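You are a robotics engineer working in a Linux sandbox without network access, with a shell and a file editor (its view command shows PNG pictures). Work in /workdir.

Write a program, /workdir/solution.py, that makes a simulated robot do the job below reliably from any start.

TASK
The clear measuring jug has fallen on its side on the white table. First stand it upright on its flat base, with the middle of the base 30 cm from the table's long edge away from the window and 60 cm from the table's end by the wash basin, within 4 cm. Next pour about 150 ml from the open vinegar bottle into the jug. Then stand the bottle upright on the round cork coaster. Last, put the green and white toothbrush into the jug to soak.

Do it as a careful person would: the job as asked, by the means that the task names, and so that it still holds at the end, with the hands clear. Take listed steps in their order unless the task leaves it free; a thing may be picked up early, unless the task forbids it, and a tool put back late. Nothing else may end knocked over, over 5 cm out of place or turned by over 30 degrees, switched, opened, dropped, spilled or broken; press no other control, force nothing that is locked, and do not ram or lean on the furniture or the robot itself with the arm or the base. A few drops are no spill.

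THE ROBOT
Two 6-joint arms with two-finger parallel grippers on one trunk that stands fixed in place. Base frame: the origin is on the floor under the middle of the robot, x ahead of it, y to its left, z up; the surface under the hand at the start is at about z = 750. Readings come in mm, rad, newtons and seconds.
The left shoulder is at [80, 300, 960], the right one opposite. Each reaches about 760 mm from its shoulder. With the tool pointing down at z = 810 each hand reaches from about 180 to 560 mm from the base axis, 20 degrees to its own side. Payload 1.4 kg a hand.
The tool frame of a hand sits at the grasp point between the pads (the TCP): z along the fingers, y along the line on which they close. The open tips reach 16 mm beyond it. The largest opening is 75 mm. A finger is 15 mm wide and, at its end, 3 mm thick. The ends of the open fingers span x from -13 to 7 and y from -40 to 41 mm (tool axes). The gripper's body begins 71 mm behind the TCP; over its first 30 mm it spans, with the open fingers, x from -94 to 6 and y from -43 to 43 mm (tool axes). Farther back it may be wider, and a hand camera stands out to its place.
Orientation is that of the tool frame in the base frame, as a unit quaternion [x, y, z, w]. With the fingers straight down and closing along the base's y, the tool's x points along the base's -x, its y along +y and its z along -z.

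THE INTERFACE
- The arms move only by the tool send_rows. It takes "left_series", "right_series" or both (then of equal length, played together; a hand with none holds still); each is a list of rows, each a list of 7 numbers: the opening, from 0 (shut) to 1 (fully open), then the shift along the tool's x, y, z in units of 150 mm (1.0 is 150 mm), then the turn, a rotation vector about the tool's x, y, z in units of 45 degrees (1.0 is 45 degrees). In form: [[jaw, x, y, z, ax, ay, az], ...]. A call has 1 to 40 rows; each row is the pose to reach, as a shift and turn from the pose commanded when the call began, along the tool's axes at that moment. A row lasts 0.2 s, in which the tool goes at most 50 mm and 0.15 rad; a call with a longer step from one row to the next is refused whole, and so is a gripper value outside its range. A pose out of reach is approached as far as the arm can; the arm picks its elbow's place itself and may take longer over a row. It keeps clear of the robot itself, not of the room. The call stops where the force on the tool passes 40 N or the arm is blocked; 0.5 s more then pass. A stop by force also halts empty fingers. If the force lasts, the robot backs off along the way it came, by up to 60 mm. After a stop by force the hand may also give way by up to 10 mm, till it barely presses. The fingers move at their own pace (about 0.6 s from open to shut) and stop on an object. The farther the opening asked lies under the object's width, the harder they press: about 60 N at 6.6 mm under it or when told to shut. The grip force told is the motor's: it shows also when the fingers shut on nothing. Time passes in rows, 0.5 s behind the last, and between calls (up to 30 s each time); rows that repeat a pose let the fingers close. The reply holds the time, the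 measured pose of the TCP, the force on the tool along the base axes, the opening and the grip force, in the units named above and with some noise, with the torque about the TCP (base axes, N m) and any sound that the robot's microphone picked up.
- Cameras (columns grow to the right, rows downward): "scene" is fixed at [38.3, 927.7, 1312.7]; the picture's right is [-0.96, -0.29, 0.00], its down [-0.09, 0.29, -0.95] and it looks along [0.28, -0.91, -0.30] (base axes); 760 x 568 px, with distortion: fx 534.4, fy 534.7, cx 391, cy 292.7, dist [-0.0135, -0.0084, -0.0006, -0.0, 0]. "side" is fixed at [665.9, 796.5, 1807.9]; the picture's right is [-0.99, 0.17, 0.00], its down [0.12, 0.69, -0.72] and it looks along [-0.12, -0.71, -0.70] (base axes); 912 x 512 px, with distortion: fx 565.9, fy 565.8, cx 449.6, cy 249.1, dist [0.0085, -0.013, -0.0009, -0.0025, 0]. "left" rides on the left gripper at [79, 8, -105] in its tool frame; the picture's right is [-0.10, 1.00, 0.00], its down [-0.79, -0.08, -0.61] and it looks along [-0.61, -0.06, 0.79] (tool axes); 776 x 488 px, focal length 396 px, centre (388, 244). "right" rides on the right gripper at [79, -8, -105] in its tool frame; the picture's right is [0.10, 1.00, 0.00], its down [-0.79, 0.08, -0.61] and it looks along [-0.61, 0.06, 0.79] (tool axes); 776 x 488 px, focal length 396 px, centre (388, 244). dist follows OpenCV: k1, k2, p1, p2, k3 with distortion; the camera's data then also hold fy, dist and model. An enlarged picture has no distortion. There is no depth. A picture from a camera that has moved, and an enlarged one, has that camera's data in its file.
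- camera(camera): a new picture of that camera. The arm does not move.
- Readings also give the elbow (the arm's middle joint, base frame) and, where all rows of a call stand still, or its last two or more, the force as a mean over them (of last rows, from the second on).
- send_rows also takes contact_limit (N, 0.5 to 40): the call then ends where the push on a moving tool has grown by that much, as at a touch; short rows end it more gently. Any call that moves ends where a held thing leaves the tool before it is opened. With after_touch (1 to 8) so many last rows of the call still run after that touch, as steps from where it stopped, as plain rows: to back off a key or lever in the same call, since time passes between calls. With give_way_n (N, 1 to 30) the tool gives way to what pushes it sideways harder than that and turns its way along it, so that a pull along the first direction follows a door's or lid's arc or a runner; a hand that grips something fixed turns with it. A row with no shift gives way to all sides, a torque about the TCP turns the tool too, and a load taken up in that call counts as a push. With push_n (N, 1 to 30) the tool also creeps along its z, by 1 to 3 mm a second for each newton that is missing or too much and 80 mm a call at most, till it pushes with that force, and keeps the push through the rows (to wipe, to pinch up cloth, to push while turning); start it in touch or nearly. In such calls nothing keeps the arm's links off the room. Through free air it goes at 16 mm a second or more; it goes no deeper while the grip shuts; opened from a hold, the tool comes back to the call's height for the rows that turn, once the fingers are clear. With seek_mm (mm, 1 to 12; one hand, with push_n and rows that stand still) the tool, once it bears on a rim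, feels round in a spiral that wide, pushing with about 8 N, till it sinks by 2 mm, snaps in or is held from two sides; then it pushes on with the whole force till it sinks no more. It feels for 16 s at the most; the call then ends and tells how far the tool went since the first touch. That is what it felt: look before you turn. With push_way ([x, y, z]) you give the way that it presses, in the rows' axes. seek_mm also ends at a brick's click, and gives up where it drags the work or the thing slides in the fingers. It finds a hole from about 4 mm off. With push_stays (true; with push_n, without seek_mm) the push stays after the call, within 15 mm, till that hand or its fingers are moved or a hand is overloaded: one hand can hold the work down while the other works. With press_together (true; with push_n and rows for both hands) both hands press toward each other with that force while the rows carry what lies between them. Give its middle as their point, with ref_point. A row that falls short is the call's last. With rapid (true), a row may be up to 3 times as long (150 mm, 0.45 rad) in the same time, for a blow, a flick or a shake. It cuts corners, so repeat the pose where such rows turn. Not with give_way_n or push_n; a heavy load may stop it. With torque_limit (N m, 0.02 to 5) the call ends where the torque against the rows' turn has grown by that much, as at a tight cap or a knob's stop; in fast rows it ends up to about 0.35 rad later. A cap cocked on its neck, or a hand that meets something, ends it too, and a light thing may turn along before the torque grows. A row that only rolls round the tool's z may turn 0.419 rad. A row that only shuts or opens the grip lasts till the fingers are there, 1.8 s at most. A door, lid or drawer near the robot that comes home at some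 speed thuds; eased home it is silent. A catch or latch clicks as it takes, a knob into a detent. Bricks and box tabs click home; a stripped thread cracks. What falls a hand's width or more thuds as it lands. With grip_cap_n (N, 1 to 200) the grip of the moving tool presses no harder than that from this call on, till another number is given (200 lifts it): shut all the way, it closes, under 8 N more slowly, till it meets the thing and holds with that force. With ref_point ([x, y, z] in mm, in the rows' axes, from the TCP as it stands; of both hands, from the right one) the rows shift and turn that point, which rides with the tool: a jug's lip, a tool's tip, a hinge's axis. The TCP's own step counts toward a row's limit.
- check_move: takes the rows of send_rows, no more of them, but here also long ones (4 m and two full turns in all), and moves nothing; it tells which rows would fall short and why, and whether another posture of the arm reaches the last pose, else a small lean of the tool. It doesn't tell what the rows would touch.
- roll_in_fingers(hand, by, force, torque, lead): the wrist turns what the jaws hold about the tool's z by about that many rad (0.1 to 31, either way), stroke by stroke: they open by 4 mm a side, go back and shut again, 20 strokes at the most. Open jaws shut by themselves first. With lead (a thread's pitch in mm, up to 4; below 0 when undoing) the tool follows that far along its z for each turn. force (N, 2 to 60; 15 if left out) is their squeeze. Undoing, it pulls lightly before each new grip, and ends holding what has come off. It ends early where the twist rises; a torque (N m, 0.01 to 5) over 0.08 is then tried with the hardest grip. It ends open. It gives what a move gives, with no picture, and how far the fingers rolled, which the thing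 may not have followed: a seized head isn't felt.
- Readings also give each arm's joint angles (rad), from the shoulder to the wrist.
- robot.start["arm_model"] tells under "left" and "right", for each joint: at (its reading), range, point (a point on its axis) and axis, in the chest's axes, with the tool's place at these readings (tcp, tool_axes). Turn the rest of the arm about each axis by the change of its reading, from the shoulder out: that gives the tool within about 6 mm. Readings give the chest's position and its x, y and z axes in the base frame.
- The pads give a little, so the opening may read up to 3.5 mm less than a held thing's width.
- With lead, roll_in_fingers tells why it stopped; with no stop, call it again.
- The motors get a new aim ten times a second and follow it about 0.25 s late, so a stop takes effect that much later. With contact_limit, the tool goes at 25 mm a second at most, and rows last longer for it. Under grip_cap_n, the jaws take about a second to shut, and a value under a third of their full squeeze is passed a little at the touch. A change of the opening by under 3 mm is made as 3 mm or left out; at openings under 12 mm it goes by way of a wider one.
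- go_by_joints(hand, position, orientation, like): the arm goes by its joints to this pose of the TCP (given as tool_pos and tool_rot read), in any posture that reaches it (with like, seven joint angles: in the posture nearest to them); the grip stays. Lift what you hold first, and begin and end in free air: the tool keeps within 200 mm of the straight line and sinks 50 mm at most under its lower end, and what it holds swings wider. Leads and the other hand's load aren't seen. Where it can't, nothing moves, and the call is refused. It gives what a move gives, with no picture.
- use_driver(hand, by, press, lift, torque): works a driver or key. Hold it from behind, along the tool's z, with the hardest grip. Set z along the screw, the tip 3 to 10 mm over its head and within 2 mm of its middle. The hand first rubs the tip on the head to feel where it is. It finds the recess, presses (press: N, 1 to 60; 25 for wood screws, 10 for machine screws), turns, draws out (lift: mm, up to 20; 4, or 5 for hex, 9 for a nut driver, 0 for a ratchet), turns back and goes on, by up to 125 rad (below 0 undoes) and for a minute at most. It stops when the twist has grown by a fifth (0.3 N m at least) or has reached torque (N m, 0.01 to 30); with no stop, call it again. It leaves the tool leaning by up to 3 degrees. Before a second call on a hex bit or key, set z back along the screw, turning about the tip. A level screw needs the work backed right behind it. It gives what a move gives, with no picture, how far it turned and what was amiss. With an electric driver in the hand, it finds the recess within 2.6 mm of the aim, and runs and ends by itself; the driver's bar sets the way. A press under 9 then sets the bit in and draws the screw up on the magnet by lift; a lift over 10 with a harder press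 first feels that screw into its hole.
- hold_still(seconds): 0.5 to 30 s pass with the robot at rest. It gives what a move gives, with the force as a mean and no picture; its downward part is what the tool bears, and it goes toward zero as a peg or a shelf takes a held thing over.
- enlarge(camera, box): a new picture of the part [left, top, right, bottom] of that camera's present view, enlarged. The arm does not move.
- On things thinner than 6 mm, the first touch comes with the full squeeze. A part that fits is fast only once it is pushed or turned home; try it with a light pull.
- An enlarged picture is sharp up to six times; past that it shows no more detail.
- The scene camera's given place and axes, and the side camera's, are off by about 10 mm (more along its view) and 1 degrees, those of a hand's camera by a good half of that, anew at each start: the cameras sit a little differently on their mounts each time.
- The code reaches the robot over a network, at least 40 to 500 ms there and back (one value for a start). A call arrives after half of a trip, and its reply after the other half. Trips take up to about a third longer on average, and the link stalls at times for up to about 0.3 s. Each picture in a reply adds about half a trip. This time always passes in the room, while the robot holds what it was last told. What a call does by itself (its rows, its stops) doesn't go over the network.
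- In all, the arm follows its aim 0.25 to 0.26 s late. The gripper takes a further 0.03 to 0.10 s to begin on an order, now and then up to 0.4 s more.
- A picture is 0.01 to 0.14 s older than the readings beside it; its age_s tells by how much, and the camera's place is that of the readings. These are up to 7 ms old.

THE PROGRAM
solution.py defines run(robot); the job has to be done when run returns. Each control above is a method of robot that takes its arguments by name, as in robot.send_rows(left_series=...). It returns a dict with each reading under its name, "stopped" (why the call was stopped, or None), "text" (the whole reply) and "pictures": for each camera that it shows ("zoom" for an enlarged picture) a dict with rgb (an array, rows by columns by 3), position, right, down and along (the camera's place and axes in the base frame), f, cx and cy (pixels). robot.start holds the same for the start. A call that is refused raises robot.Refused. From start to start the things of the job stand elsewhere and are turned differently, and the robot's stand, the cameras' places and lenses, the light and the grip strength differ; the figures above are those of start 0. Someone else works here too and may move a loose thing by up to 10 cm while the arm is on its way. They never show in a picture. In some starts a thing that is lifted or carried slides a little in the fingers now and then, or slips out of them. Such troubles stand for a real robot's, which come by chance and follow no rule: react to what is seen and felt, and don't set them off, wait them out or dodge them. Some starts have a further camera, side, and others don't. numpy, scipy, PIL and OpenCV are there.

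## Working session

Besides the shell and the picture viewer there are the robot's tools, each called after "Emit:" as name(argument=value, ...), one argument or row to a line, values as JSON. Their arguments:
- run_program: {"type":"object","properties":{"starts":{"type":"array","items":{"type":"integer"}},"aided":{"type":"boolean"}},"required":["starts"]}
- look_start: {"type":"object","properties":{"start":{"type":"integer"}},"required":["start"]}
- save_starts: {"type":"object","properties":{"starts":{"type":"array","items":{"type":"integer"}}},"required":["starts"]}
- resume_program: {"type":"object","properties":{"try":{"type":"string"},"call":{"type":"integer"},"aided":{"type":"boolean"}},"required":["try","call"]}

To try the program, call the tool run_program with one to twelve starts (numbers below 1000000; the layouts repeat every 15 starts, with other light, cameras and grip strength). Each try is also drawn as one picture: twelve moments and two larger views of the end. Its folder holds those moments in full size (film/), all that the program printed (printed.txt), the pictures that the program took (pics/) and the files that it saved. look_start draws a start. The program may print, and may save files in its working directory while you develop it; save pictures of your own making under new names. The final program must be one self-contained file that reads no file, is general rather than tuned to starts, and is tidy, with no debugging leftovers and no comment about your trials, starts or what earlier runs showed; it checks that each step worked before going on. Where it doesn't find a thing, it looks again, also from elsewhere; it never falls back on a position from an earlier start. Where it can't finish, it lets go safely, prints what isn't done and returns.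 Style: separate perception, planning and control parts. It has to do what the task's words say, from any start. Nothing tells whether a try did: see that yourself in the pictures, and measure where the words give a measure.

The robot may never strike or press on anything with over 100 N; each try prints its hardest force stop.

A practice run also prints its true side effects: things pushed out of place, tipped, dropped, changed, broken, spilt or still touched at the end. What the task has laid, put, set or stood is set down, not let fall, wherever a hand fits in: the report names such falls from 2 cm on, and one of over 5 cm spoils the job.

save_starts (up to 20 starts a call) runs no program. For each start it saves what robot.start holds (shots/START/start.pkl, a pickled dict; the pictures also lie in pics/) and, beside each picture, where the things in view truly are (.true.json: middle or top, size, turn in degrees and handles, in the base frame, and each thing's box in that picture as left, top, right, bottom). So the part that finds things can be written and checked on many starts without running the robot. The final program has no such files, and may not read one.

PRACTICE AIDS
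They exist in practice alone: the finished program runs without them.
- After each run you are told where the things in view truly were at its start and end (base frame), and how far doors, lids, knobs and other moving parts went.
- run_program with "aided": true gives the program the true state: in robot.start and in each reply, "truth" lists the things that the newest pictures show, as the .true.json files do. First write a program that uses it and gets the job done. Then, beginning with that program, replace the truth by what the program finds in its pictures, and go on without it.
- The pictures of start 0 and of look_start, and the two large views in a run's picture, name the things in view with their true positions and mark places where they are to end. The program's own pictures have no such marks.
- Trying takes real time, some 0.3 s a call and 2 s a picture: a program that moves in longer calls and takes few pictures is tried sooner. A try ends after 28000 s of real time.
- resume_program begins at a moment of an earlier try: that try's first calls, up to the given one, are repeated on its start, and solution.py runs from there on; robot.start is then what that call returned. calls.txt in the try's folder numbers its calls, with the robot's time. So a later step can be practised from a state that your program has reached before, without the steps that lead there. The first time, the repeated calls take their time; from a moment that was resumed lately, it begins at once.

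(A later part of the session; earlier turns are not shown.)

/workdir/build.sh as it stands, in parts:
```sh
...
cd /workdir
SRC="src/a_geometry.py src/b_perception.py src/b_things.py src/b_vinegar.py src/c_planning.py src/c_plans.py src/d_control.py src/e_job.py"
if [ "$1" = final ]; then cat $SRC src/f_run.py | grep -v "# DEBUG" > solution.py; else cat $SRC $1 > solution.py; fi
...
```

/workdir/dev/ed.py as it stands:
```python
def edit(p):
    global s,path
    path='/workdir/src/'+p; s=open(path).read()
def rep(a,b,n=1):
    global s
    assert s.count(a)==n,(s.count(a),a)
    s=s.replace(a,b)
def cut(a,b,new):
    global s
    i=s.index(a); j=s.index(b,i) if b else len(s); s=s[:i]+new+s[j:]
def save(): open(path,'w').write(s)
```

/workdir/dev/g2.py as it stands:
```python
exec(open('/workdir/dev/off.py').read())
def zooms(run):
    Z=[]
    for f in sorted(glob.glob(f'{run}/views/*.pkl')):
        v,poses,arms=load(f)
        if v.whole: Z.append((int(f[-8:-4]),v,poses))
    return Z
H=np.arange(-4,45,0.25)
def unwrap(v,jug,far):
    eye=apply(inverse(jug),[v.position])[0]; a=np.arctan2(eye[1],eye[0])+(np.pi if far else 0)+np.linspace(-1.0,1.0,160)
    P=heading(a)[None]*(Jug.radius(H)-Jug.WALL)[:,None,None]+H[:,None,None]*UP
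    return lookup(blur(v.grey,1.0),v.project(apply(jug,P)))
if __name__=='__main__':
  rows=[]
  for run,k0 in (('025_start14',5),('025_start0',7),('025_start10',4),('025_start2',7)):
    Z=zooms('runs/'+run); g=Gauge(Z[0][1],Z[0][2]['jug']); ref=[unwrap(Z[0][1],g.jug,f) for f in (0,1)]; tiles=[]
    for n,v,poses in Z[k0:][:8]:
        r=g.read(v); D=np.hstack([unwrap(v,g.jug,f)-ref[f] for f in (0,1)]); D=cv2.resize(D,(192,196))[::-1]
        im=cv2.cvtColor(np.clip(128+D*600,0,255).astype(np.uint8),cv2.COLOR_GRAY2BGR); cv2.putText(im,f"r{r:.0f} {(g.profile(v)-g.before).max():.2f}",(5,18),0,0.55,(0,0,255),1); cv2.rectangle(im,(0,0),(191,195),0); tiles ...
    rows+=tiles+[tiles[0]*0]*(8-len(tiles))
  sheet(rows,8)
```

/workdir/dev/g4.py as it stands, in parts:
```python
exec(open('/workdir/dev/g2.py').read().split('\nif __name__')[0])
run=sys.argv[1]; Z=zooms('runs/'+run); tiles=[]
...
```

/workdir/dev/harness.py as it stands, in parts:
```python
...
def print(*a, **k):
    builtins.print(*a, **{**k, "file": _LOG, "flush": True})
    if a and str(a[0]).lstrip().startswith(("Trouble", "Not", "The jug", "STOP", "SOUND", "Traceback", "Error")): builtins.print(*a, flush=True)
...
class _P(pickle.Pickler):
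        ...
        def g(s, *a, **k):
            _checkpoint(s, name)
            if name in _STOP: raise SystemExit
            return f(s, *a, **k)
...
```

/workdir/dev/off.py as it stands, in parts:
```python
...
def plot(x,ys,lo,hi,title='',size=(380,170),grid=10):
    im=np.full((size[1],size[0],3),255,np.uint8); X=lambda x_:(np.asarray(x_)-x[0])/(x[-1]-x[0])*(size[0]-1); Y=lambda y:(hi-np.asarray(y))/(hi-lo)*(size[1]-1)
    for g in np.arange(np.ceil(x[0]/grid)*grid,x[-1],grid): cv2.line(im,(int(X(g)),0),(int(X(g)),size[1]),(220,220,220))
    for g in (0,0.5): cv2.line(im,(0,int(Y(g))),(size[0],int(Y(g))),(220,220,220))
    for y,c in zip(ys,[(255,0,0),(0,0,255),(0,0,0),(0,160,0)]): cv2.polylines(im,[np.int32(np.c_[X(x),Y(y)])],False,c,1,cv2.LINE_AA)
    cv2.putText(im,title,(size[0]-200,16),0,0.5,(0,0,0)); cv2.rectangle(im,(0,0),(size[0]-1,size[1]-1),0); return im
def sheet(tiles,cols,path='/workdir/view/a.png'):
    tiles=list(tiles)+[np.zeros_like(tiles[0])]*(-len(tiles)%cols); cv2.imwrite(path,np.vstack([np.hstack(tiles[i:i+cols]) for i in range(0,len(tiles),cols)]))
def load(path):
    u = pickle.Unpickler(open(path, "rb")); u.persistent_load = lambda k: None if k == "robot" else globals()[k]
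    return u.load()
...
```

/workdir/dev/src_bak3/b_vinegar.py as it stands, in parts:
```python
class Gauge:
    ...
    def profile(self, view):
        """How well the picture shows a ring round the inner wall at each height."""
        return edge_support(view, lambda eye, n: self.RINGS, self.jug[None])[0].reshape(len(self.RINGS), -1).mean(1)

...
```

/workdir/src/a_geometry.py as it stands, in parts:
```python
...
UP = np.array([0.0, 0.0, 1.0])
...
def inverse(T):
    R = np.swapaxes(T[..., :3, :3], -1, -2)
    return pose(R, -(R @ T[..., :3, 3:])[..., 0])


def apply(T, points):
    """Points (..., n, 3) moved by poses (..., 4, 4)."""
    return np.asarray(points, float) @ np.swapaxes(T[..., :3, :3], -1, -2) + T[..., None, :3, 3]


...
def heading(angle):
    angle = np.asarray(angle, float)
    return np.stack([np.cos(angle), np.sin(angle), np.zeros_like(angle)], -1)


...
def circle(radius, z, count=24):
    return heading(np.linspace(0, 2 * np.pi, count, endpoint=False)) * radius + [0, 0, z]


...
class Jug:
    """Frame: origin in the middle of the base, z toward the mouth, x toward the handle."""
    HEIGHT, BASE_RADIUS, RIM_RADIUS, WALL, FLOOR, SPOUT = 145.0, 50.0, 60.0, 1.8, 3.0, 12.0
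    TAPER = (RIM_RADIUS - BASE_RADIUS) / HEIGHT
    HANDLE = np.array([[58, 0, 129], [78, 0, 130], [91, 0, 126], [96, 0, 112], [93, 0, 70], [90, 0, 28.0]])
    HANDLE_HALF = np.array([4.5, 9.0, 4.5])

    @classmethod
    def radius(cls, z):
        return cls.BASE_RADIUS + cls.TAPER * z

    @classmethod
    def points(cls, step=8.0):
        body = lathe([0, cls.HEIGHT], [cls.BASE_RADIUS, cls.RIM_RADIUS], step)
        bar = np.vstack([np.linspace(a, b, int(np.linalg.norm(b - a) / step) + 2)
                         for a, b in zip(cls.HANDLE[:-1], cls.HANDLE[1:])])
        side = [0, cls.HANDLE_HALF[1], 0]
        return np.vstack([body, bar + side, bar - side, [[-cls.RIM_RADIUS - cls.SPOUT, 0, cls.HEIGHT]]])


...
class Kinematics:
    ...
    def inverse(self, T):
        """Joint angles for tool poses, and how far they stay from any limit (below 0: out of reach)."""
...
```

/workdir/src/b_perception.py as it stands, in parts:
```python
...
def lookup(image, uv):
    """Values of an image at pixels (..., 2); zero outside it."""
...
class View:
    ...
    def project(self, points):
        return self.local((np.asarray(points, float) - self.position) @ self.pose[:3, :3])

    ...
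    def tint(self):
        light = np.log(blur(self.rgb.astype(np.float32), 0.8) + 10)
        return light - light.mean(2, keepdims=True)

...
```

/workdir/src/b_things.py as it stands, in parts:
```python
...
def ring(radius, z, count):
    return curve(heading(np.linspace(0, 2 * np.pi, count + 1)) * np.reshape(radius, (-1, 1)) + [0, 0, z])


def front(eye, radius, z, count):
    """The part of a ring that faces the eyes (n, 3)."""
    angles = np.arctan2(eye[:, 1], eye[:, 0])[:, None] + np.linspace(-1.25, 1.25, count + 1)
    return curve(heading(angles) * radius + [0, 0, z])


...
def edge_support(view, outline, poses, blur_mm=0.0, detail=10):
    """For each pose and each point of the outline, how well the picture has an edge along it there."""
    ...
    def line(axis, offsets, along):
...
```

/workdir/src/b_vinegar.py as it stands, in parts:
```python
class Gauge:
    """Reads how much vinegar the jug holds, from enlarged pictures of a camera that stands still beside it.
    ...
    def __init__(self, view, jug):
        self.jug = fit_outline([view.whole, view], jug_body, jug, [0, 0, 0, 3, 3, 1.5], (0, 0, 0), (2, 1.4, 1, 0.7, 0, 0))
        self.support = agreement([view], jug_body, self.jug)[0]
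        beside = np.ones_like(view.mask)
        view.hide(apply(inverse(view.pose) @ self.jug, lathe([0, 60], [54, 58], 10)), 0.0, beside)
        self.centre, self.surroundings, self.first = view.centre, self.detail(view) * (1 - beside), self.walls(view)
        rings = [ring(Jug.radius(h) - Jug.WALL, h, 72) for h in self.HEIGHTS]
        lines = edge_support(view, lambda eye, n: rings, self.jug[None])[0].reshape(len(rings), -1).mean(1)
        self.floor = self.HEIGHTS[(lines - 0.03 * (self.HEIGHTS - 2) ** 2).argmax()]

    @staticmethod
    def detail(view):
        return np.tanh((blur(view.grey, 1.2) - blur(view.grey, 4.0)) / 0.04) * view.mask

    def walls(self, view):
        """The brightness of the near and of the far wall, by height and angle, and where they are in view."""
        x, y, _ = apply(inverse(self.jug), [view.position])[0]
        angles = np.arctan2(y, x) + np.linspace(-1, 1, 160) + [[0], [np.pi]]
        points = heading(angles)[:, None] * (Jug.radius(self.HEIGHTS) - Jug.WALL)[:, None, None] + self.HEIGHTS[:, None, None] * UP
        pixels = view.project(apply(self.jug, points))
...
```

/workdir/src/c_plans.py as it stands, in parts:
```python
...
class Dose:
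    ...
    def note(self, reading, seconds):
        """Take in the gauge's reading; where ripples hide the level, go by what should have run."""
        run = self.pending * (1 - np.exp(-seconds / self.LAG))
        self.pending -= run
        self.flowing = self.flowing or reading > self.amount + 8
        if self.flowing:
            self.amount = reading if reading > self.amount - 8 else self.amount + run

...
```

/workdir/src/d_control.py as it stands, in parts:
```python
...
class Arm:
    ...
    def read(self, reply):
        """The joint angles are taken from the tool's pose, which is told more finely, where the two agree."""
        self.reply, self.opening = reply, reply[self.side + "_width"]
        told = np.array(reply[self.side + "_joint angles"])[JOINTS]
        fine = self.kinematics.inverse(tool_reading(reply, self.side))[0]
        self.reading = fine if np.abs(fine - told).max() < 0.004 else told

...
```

View /workdir/view/a.png

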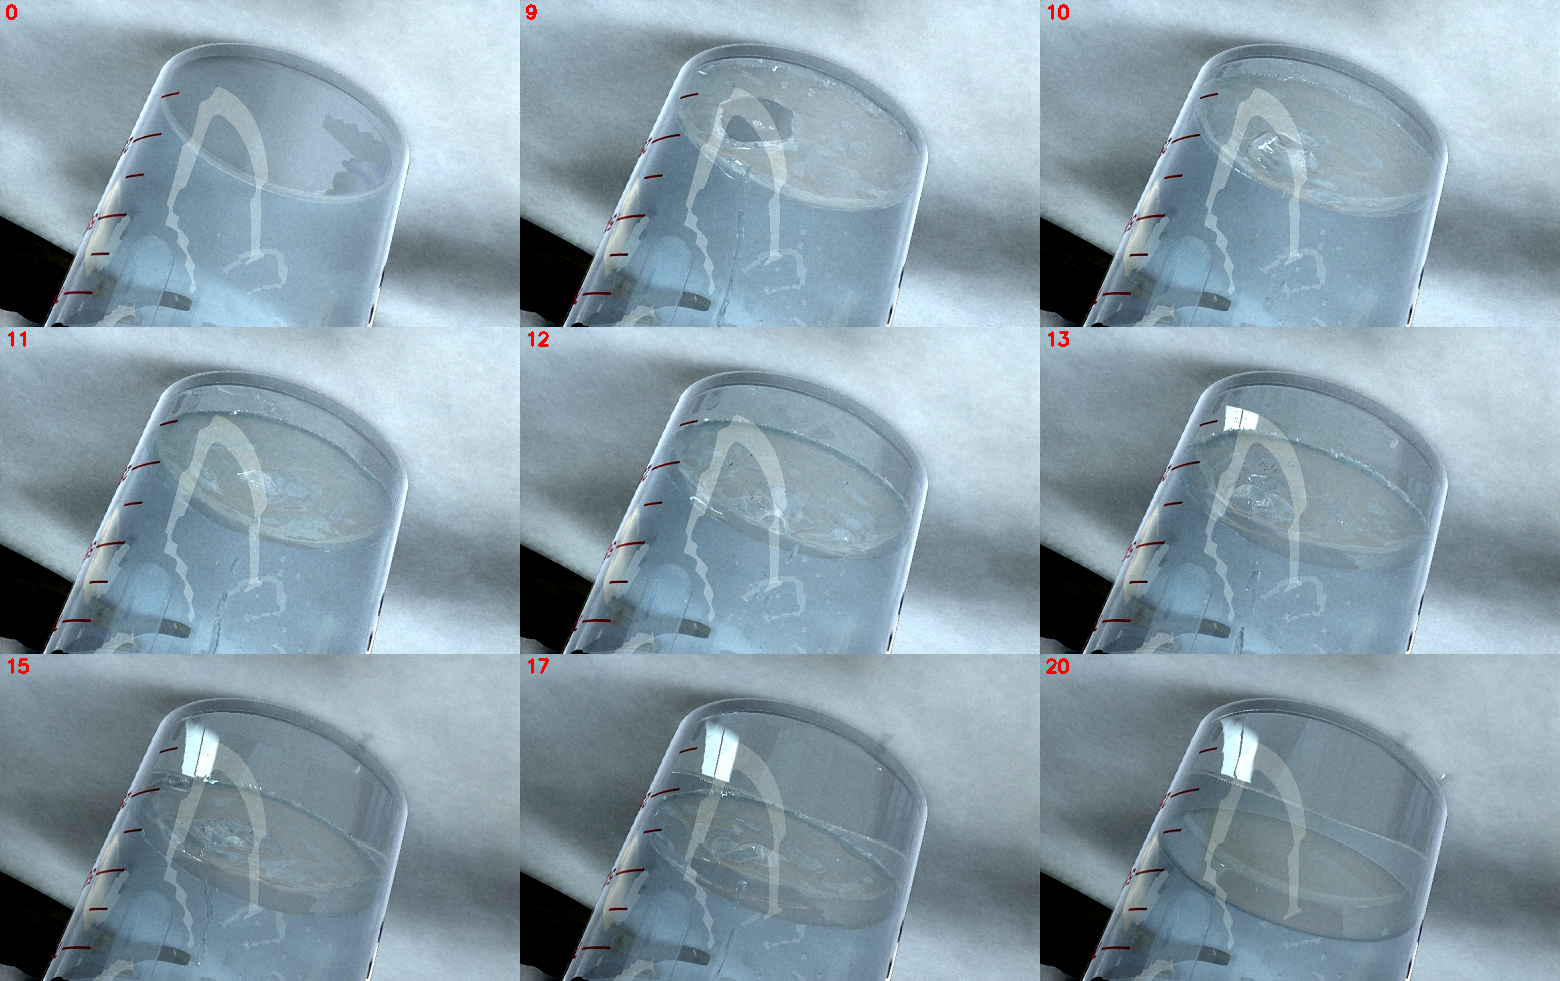

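```bash
cd /workdir && cat > dev/g5.py <<'EOF'
exec(open('/workdir/dev/g2.py').read().split('\nif __name__')[0])
tiles=[]
for run in sys.argv[1:]:
    Z=zooms('runs/'+run); g=Gauge(Z[0][1],Z[0][2]['jug']); print(run,g.floor,(g.jug-Z[0][2]['jug'])[:3,3], Z[0][1].position-g.jug[:3,3])
    for k in (0,-1):
        n,v,_=Z[k]
        if k: print(g.read(v))
        im=cv2.cvtColor(v.rgb,cv2.COLOR_RGB2BGR).astype(np.float32); im=np.clip((im-np.percentile(im,3))/(np.percentile(im,99.5)-np.percentile(im,3))*255,0,255).astype(np.uint8)
        for h,r,c in ((0,50,(255,0,0)),(g.floor,Jug.radius(g.floor)-Jug.WALL,(0,0,255)),(g.floor+20,Jug.radius(g.floor+20)-Jug.WALL,(0,160,0))):
            for p in v.project(apply(g.jug,circle(r,h,40))): cv2.circle(im,tuple(np.int32(np.round(p))),1,c,-1)
        c=v.project(apply(g.jug,[[0,0,15]]))[0]; x0=int(np.clip(c[0]-260,0,776-520)); y0=int(np.clip(c[1]-190,0,488-380)); im=im[y0:y0+380,x0:x0+520].copy()
        cv2.putText(im,f"{run} {k}",(5,18),0,0.6,(0,0,255),2); tiles.append(cv2.resize(im,None,fx=1.45,fy=1.45,interpolation=cv2.INTER_CUBIC))
sheet(tiles,2)
EOF
python3 dev/g5.py 029_start32 029_start33 029_start31
```

```text
029_start32 1.75 [-5.37 -2.74  0.15] [-226.99 -171.25  154.72]
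31.74303696103657
029_start33 1.25 [ 0.63  0.57 -0.51] [-211.87 -195.29  151.54]
152.30308334874684
029_start31 1.75 [-1.21 -0.21  0.76] [-254.83 -167.75  134.18]
151.49602062248988
```

View /workdir/view/a.png

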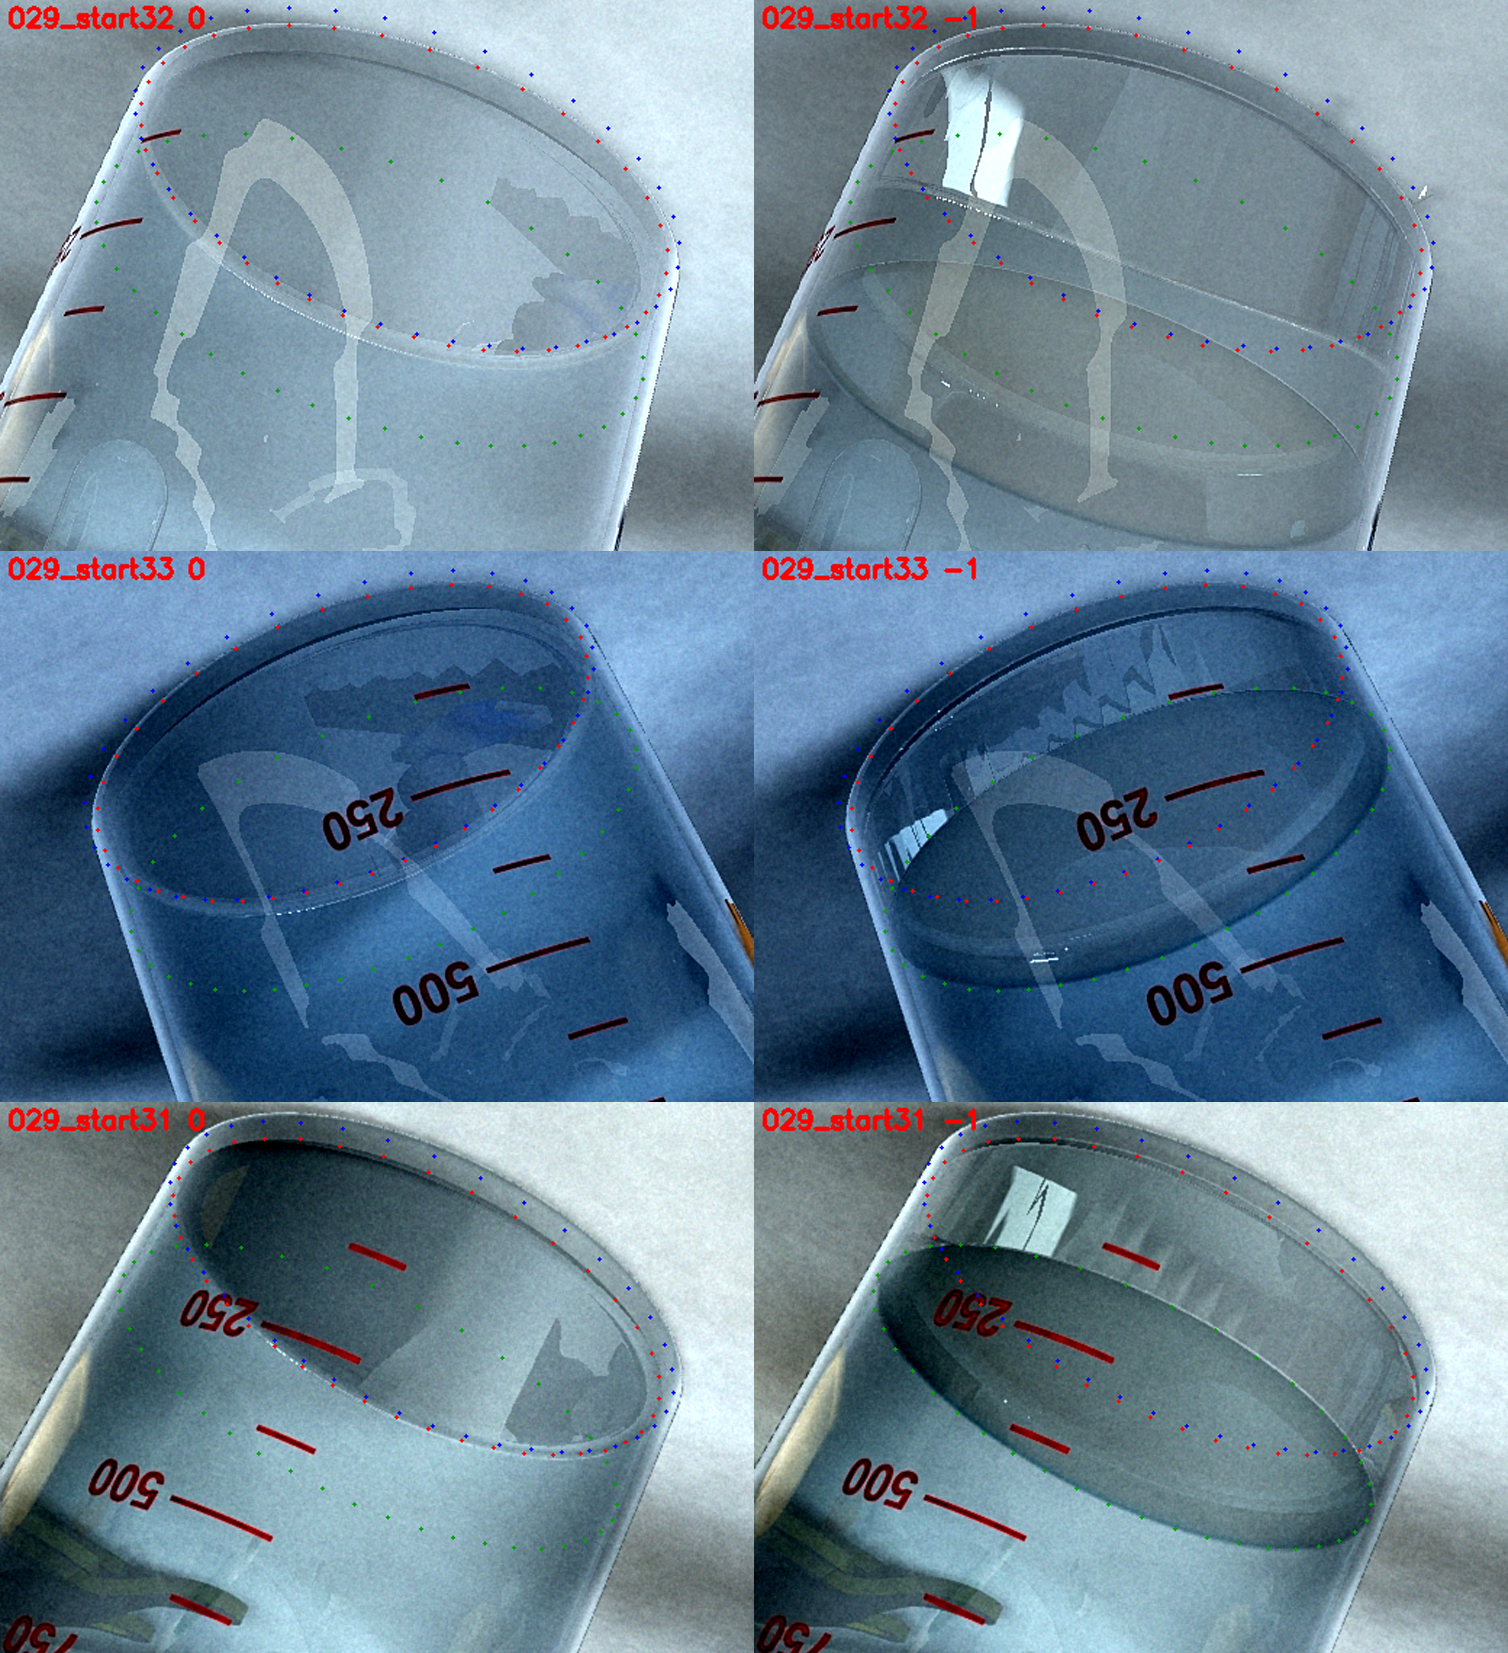

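```bash
cd /workdir && cat > dev/g6.py <<'EOF'
exec(open('/workdir/dev/g2.py').read().split('\nif __name__')[0])
import os
D={}
for run in sorted(glob.glob('runs/02[5-9]_*')+glob.glob('runs/0[3-9]*')):
    if not os.path.isdir(run+'/views'): continue
    Z=zooms(run)
    if len(Z)<4: continue
    pickle.dump(None,open(os.devnull,'wb'))
    D[run[5:]]=Z
    print(run,len(Z),flush=True)
    keep=[]
    for n,v,poses in Z: keep.append((n,v,poses['jug']))
    class P(pickle.Pickler):
        def persistent_id(s,o):
            if o is View: return 'View'
    for _,v,_ in keep: v.whole=Z[0][1].whole; v.whole.texture=None
    os.makedirs('dev/zooms',exist_ok=True)
    with open(f'dev/zooms/{run[5:]}.pkl','wb') as f: P(f).dump(keep)
    D={}
EOF
python3 dev/g6.py | tr '\n' ' '; du -sh dev/zooms; df -h /workdir | tail -1
```

```text
runs/025_start0 17 runs/025_start10 14 runs/025_start14 14 runs/025_start2 18 runs/026_start16 15 runs/026_start18 13 runs/026_start19 16 runs/026_start20 13 runs/026_start21 14 runs/027_start22 14 runs/027_start23 15 runs/027_start24 13 runs/027_start26 16 runs/027_start27 14 runs/028_start23 18 runs/028_start25 14 runs/028_start28 13 runs/028_start29 14 runs/028_start30 14 runs/029_start31 13 runs/029_start32 21 runs/029_start33 12 runs/029_start38 15 runs/029_start44 14 683M	dev/zooms
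/dev/vda        252G   20G   62G  25% /
```

```bash
cd /workdir && cat > dev/g7.py <<'EOF'
exec(open('/workdir/dev/g2.py').read().split('\nif __name__')[0])
def Zs(f):
    u=pickle.Unpickler(open(f,'rb')); u.persistent_load=lambda k: View
    return u.load()
FILES=sorted(glob.glob('/workdir/dev/zooms/*.pkl'))
if __name__=='__main__':
  tiles=[]; tiles2=[]
  for f in FILES:
    Z=Zs(f); v=Z[0][1]; g=Gauge(v,Z[0][2])
    # unrolled redness all round, outer wall
    Hh=np.arange(-6,70,0.25); A=np.radians(np.arange(-180,180,1.0))
    P=heading(A)[None]*Jug.radius(Hh)[:,None,None]+Hh[:,None,None]*UP
    t=v.tint(); t=t-np.median(t.reshape(-1,3),0); red=np.clip((t[...,0]-t[...,1:].max(-1))/0.5,0,1).astype(np.float32)
    U=lookup(red,v.project(apply(g.jug,P)))
    im=cv2.cvtColor(np.uint8(255-255*U[::-1]),cv2.COLOR_GRAY2BGR).copy()
    eye=apply(inverse(g.jug),[v.position])[0]; a=int(np.degrees(np.arctan2(eye[1],eye[0]))+180); cv2.line(im,(a,0),(a,300),(255,0,0))
    for h in (0,16.6,32.4,47.6,62.2):
        y=int(len(Hh)-1-(g.floor+h+6)*4); cv2.line(im,(0,y),(25,y),(0,0,255)); cv2.line(im,(335,y),(360,y),(0,0,255)); 
        for x in range(0,360,12): im[y,x]=(0,0,255)
    cv2.putText(im,f[-15:-4],(30,295),0,0.5,(0,120,0)); cv2.rectangle(im,(0,0),(359,303),0); tiles.append(cv2.resize(im,None,fx=0.85,fy=0.85,interpolation=cv2.INTER_AREA))
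  sheet(tiles,5)
EOF
python3 dev/g7.py
```

```text
(no output)
```

View /workdir/view/a.png

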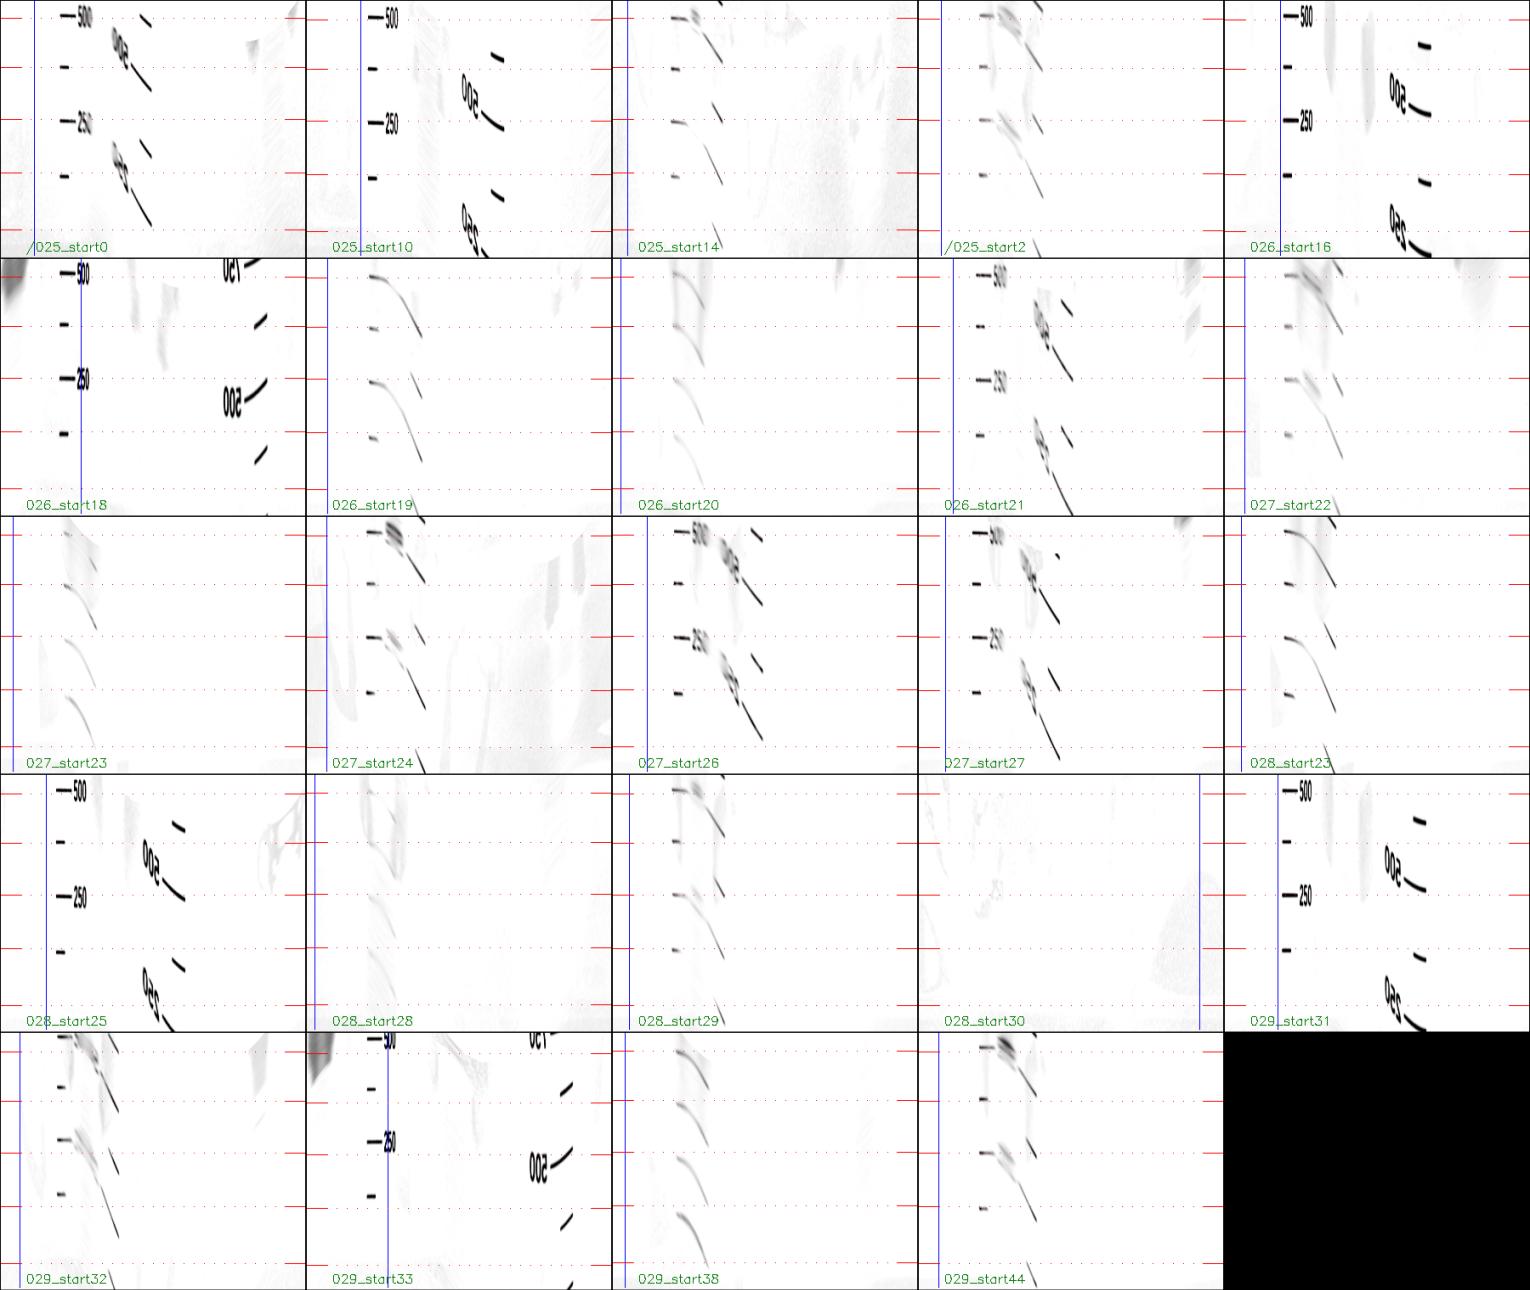

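```bash
cd /workdir && cat > dev/g8.py <<'EOF'
exec(open('/workdir/dev/g7.py').read().split('\nif __name__')[0])
def marks(v,jug):
    Hh=np.arange(-6,70,0.25); A=np.radians(np.arange(-112,-98,1.0))
    P=heading(A)[None]*Jug.radius(Hh)[:,None,None]+Hh[:,None,None]*UP
    t=v.tint(); t=t-np.median(t.reshape(-1,3),0); red=np.clip((t[...,0]-t[...,1:].max(-1))/0.5,0,1).astype(np.float32)
    U=lookup(red,v.project(apply(jug,P))).mean(1)
    hs=np.arange(-4,9,0.1); s=sum(np.interp(hs+d,Hh,U) for d in (15.7,32.1,47.7)); return hs[s.argmax()],s.max()
if __name__=='__main__':
  tiles=[]; out={}
  for f in FILES:
    Z=Zs(f); v=Z[0][1]; g=Gauge(v,Z[0][2]); m,q=marks(v,g.jug); true=m if q>0.3 else g.floor
    print(f[-15:-4],g.floor,round(m,1),round(q,2))
    x=np.arange(-9,9,0.25); eye=apply(inverse(g.jug),[v.position]); 
    def prof(view,r,sgn):
        L=[front(sgn*eye,r,true+h,36) for h in x]
        return edge_support(view,lambda e,n:L,g.jug[None])[0].reshape(len(x),-1).mean(1)
    g.read(Z[-1][1])
    ys=[prof(v,49.0,1),prof(v,48.4,-1),np.interp(x+true,g.HEIGHTS,g.profile)]
    out[f]=ys
    tiles.append(plot(x,ys,-0.3,1,f[-15:-4]+' %.1f'%q,(305,170),3))
  sheet(tiles,5)
EOF
python3 dev/g8.py | tr '\n' '|'
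```

```text
/025_start0 2.25 2.3 2.3|025_start10 1.75 1.8 1.94|025_start14 2.25 1.9 1.32|/025_start2 2.0 2.5 1.06|026_start16 1.75 2.4 2.41|026_start18 2.0 2.4 2.36|026_start19 1.75 1.3 0.88|026_start20 2.0 1.7 0.27|026_start21 2.0 1.9 1.91|027_start22 2.0 1.9 0.81|027_start23 2.0 1.3 0.26|027_start24 1.75 2.1 1.75|027_start26 2.0 2.1 1.55|027_start27 1.75 2.0 1.62|028_start23 2.0 1.8 1.29|028_start25 1.75 1.8 2.14|028_start28 2.0 1.3 0.18|028_start29 1.75 2.3 1.11|028_start30 1.75 -3.6 0.05|029_start31 1.75 2.2 2.47|029_start32 1.75 6.0 1.48|029_start33 1.25 5.5 1.96|029_start38 2.0 0.5 0.33|029_start44 1.75 2.3 1.4|
```

View /workdir/view/a.png

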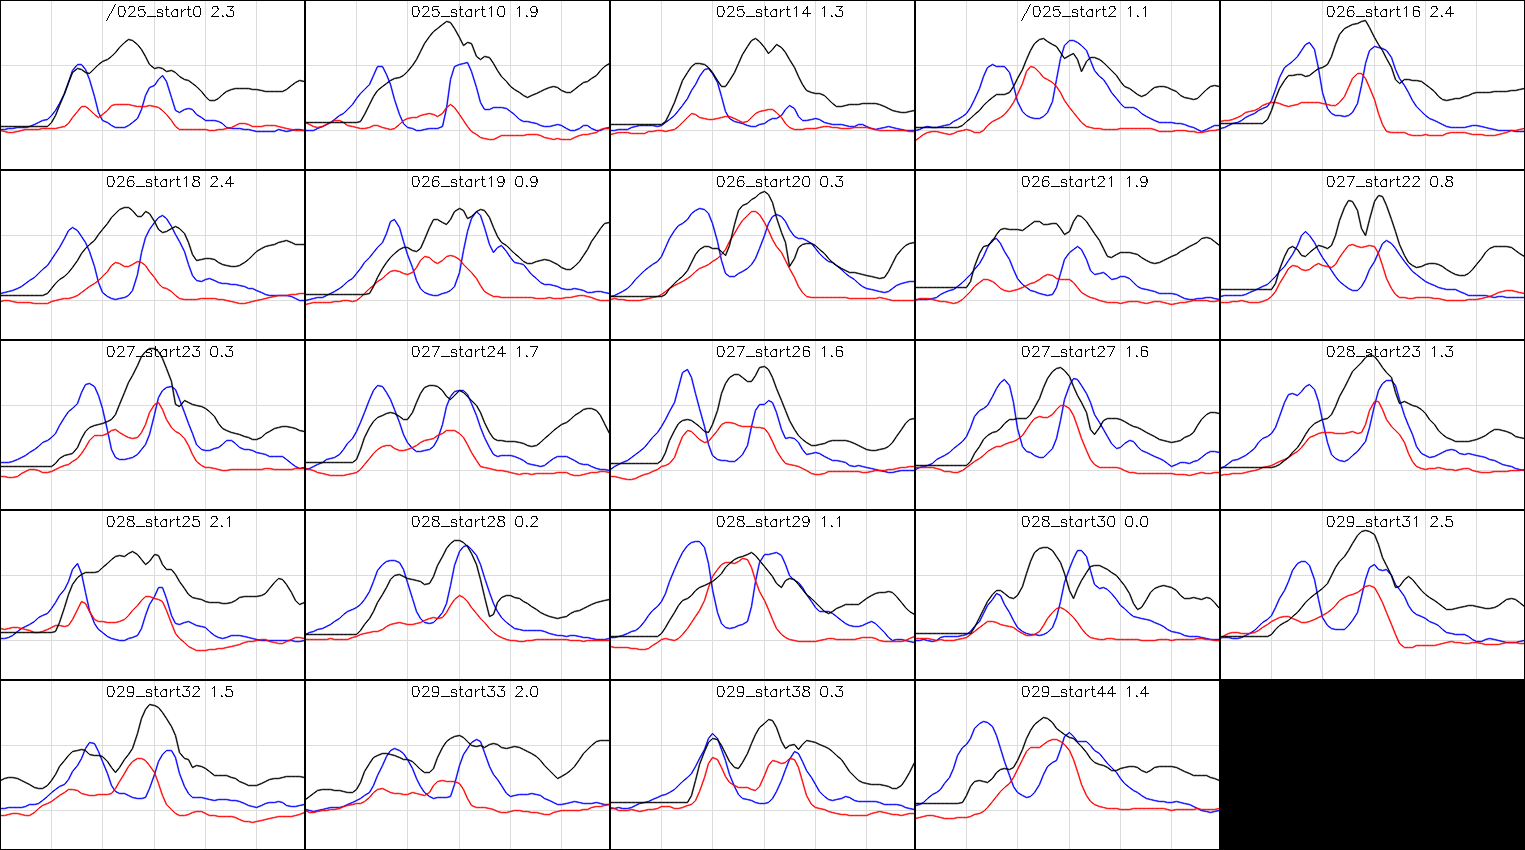

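```bash
cd /workdir && cat > /tmp/p.py <<'EOF'
exec(open('/workdir/dev/ed.py').read())
edit('b_vinegar.py')
cut('''        rings = [ring(Jug.radius(h)''','''    @staticmethod
    def detail''','''        self.floor = self.find_floor(view)

    def find_floor(self, view):
        """The height of the jug's floor: the upper one of the two lines that its thick base shows."""
        def arcs(eye, _):
            return [front(eye, Jug.BASE_RADIUS - 1, h, 36) for h in heights]

        heights = np.arange(-9, 13, 0.25)
        lines = edge_support(view, arcs, self.jug[None])[0].reshape(len(heights), -1).mean(1)
        lower, middle, upper = (np.interp(heights - part * Jug.FLOOR, heights, lines, 0) for part in (1, 0.5, 0))
        return heights[(lower + upper + np.minimum(lower, upper) - middle).argmax()]

''')
save()
edit('a_geometry.py')
rep("145.0, 50.0, 60.0, 1.8, 3.0, 12.0","145.0, 50.0, 60.0, 1.8, 4.7, 12.0")
save()
EOF
python3 /tmp/p.py; grep -n "FLOOR" src/*.py | cut -c1-170
cat > dev/g9.py <<'EOF'
exec(open('/workdir/dev/g8.py').read().split('\nif __name__')[0])
tiles=[]; OUT={}
for f in FILES:
    Z=Zs(f); v=Z[0][1]; g=Gauge(v,Z[0][2]); m,q=marks(v,g.jug); P=[]
    print(f[-15:-4],g.floor,round(g.floor-m,1) if q>0.7 else '-',end=' | ')
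    for n,w,_ in Z[1:]:
        r=g.read(w); P.append(g.profile)
    OUT[f.split('/')[-1][:-4]]=(g.floor,np.array(P))
    im=np.clip(np.array(P[-9:]).T[::-1]*255,0,255).astype(np.uint8); im=cv2.applyColorMap(cv2.resize(im,(189,392),interpolation=cv2.INTER_NEAREST),cv2.COLORMAP_JET)
    y=int((g.HEIGHTS[-1]-g.floor)*8); im[y,::4]=255; im[:,0]=255; cv2.putText(im,f[-15:-4],(3,14),0,0.45,(255,255,255)); tiles.append(im)
pickle.dump(OUT,open('/workdir/dev/profiles.pkl','wb'))
sheet(tiles,8)
EOF
python3 dev/g9.py
```

```text
src/a_geometry.py:122:    HEIGHT, BASE_RADIUS, RIM_RADIUS, WALL, FLOOR, SPOUT = 145.0, 50.0, 60.0, 1.8, 4.7, 12.0
src/b_things.py:339:    feet = np.vstack([circle(radius, Jug.FLOOR + 4, count) for radius, count in ((18, 12), (32, 24), (43, 36))])
src/b_vinegar.py:24:        lower, middle, upper = (np.interp(heights - part * Jug.FLOOR, heights, lines, 0) for part in (1, 0.5, 0))
src/b_vinegar.py:52:        amounts = np.pi * (Jug.radius(Jug.FLOOR + depths / 2) - Jug.WALL) ** 2 * depths / 1000
src/c_plans.py:251:    head = scene["jug"][:3, 3] + heading(ways) * 30 + (Jug.FLOOR + 7) * UP
/025_start0 2.75 0.4 | 025_start10 2.0 0.2 | 025_start14 3.5 1.6 | /025_start2 2.75 0.2 | 026_start16 3.0 0.6 | 026_start18 2.5 0.1 | 026_start19 2.25 0.9 | 026_start20 2.75 - | 026_start21 2.5 0.6 | 027_start22 2.75 0.8 | 027_start23 3.0 - | 027_start24 2.25 0.1 | 027_start26 2.25 0.1 | 027_start27 2.75 0.7 | 028_start23 2.75 0.9 | 028_start25 2.0 0.2 | 028_start28 2.5 - | 028_start29 3.0 0.7 | 028_start30 2.25 - | 029_start31 2.25 0.0 | 029_start32 7.0 1.0 | 029_start33 6.5 1.0 | 029_start38 2.25 - | 029_start44 2.25 -0.1 | 
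```

View /workdir/view/a.png

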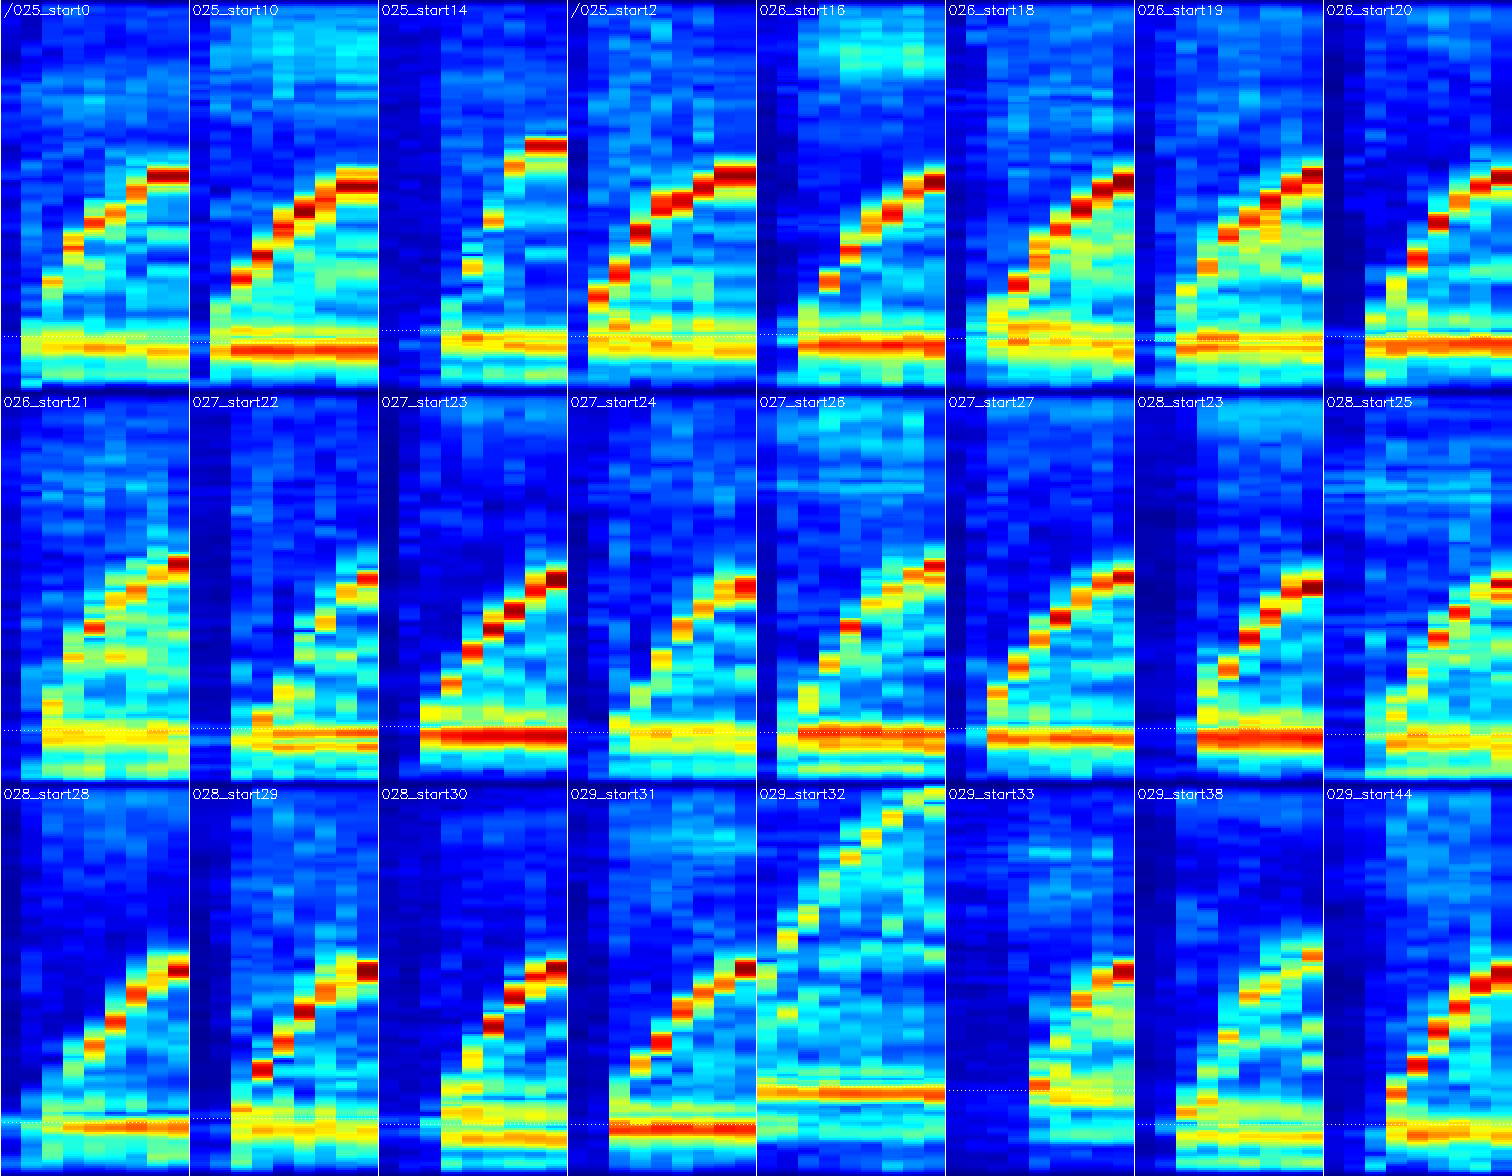

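```bash
cd /workdir && cat > /tmp/p.py <<'EOF'
exec(open('/workdir/dev/ed.py').read())
edit('b_vinegar.py')
cut('''        amounts = np.pi *''',None,'''        amounts = np.interp(depths, *Jug.SCALE)
        lines = np.where((amounts > max(known + 22, 38)) & (profile > 0.48), profile, 0)
        if not lines.any():
            return known + 15.0 if profile.max() > 0.42 else 0.0
        level = np.where(lines > 0, lines + 0.015 * depths, 0).argmax()      # refraction makes lines too, but lower down
        top = np.maximum(profile - 0.7 * profile[level], 0) * (np.abs(depths - depths[level]) < 2.5)
        return top @ amounts / top.sum()


''')
save()
edit('a_geometry.py')
rep('''    HANDLE = np.array([[58''','''    SCALE = (-1.9, 15.2, 31.6, 47.2), (0, 125, 250, 375)        # the marks' heights over the floor, and their ml
    HANDLE = np.array([[58''')
save()
edit('c_plans.py')
rep('''        """Take in the gauge's reading; where ripples hide the level, go by what should have run."""''','''        """Take in the gauge's reading; where it lags far behind, go by what should have run."""''')
rep('''self.amount = reading if reading > self.amount - 8 else self.amount + run''','''self.amount = max(reading, self.amount + run * (0.4 if reading > self.amount - 8 else 1.0))''')
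save()
EOF
python3 /tmp/p.py; head -c 300 src/b_vinegar.py | cat -A | head -5;  head -3 src/c_planning.py
cat > dev/g10.py <<'EOF'
exec(open('/workdir/dev/g8.py').read().split('\nif __name__')[0])
for f in FILES:
    if len(sys.argv)>1 and not any(a in f for a in sys.argv[1:]): continue
    Z=Zs(f); v=Z[0][1]; g=Gauge(v,Z[0][2])
    print(f[-15:-4],' '.join('%.0f'%(g.read(w) or 0) for n,w,_ in Z[1:]))
EOF
python3 dev/g10.py
```

```text
class Gauge:$
    """Reads how much vinegar the jug holds, from enlarged pictures of a camera that stands still beside it.$
$
    The jug's wall is unrolled and compared with the first picture: the level shows as a step in brightness all round.$
    """$
# ======================================================================================
# Planning
# ======================================================================================
/025_start0 0 0 0 0 0 0 0 0 15 64 98 118 127 147 162 162
025_start10 0 0 0 0 0 38 73 93 118 135 146 158 158
025_start14 0 0 0 0 0 0 0 15 72 115 166 185 185
/025_start2 0 0 0 0 0 0 0 0 0 50 72 109 134 139 151 162 163
026_start16 0 0 0 0 0 0 0 32 63 90 115 125 147 154
026_start18 0 0 0 0 15 35 64 90 114 133 150 158
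026_start19 0 0 0 0 0 0 0 0 57 81 110 125 141 156 166
026_start20 0 0 0 0 0 15 58 85 118 138 152 161
026_start21 0 0 0 0 0 0 35 83 108 131 142 158 168
027_start22 0 0 0 0 0 0 15 15 46 91 111 139 152
027_start23 0 0 0 0 0 0 0 15 53 82 103 120 140 149
027_start24 0 0 0 0 0 15 47 81 110 128 143 147
027_start26 0 0 0 0 0 0 0 15 46 77 111 132 141 159 165
027_start27 0 0 0 0 0 0 46 70 96 115 133 148 153
028_start23 0 0 0 0 0 0 0 0 0 0 0 45 68 97 118 140 144
028_start25 0 0 0 0 0 0 15 39 68 102 126 145 151
028_start28 0 0 0 0 15 15 66 84 106 131 148 154
028_start29 0 0 0 0 0 0 15 59 84 112 130 148 150
028_start30 0 0 0 0 0 0 0 42 74 104 131 149 158
029_start31 0 0 0 0 0 36 69 89 119 134 144 158
029_start32 0 0 0 0 0 0 0 0 15 15 82 115 150 172 205 227 247 267 284 288
029_start33 0 0 0 0 0 0 31 58 96 114 123
029_start38 0 0 0 0 0 0 0 15 35 94 132 142 153 169
029_start44 0 0 0 0 0 0 0 42 68 100 121 142 152
```

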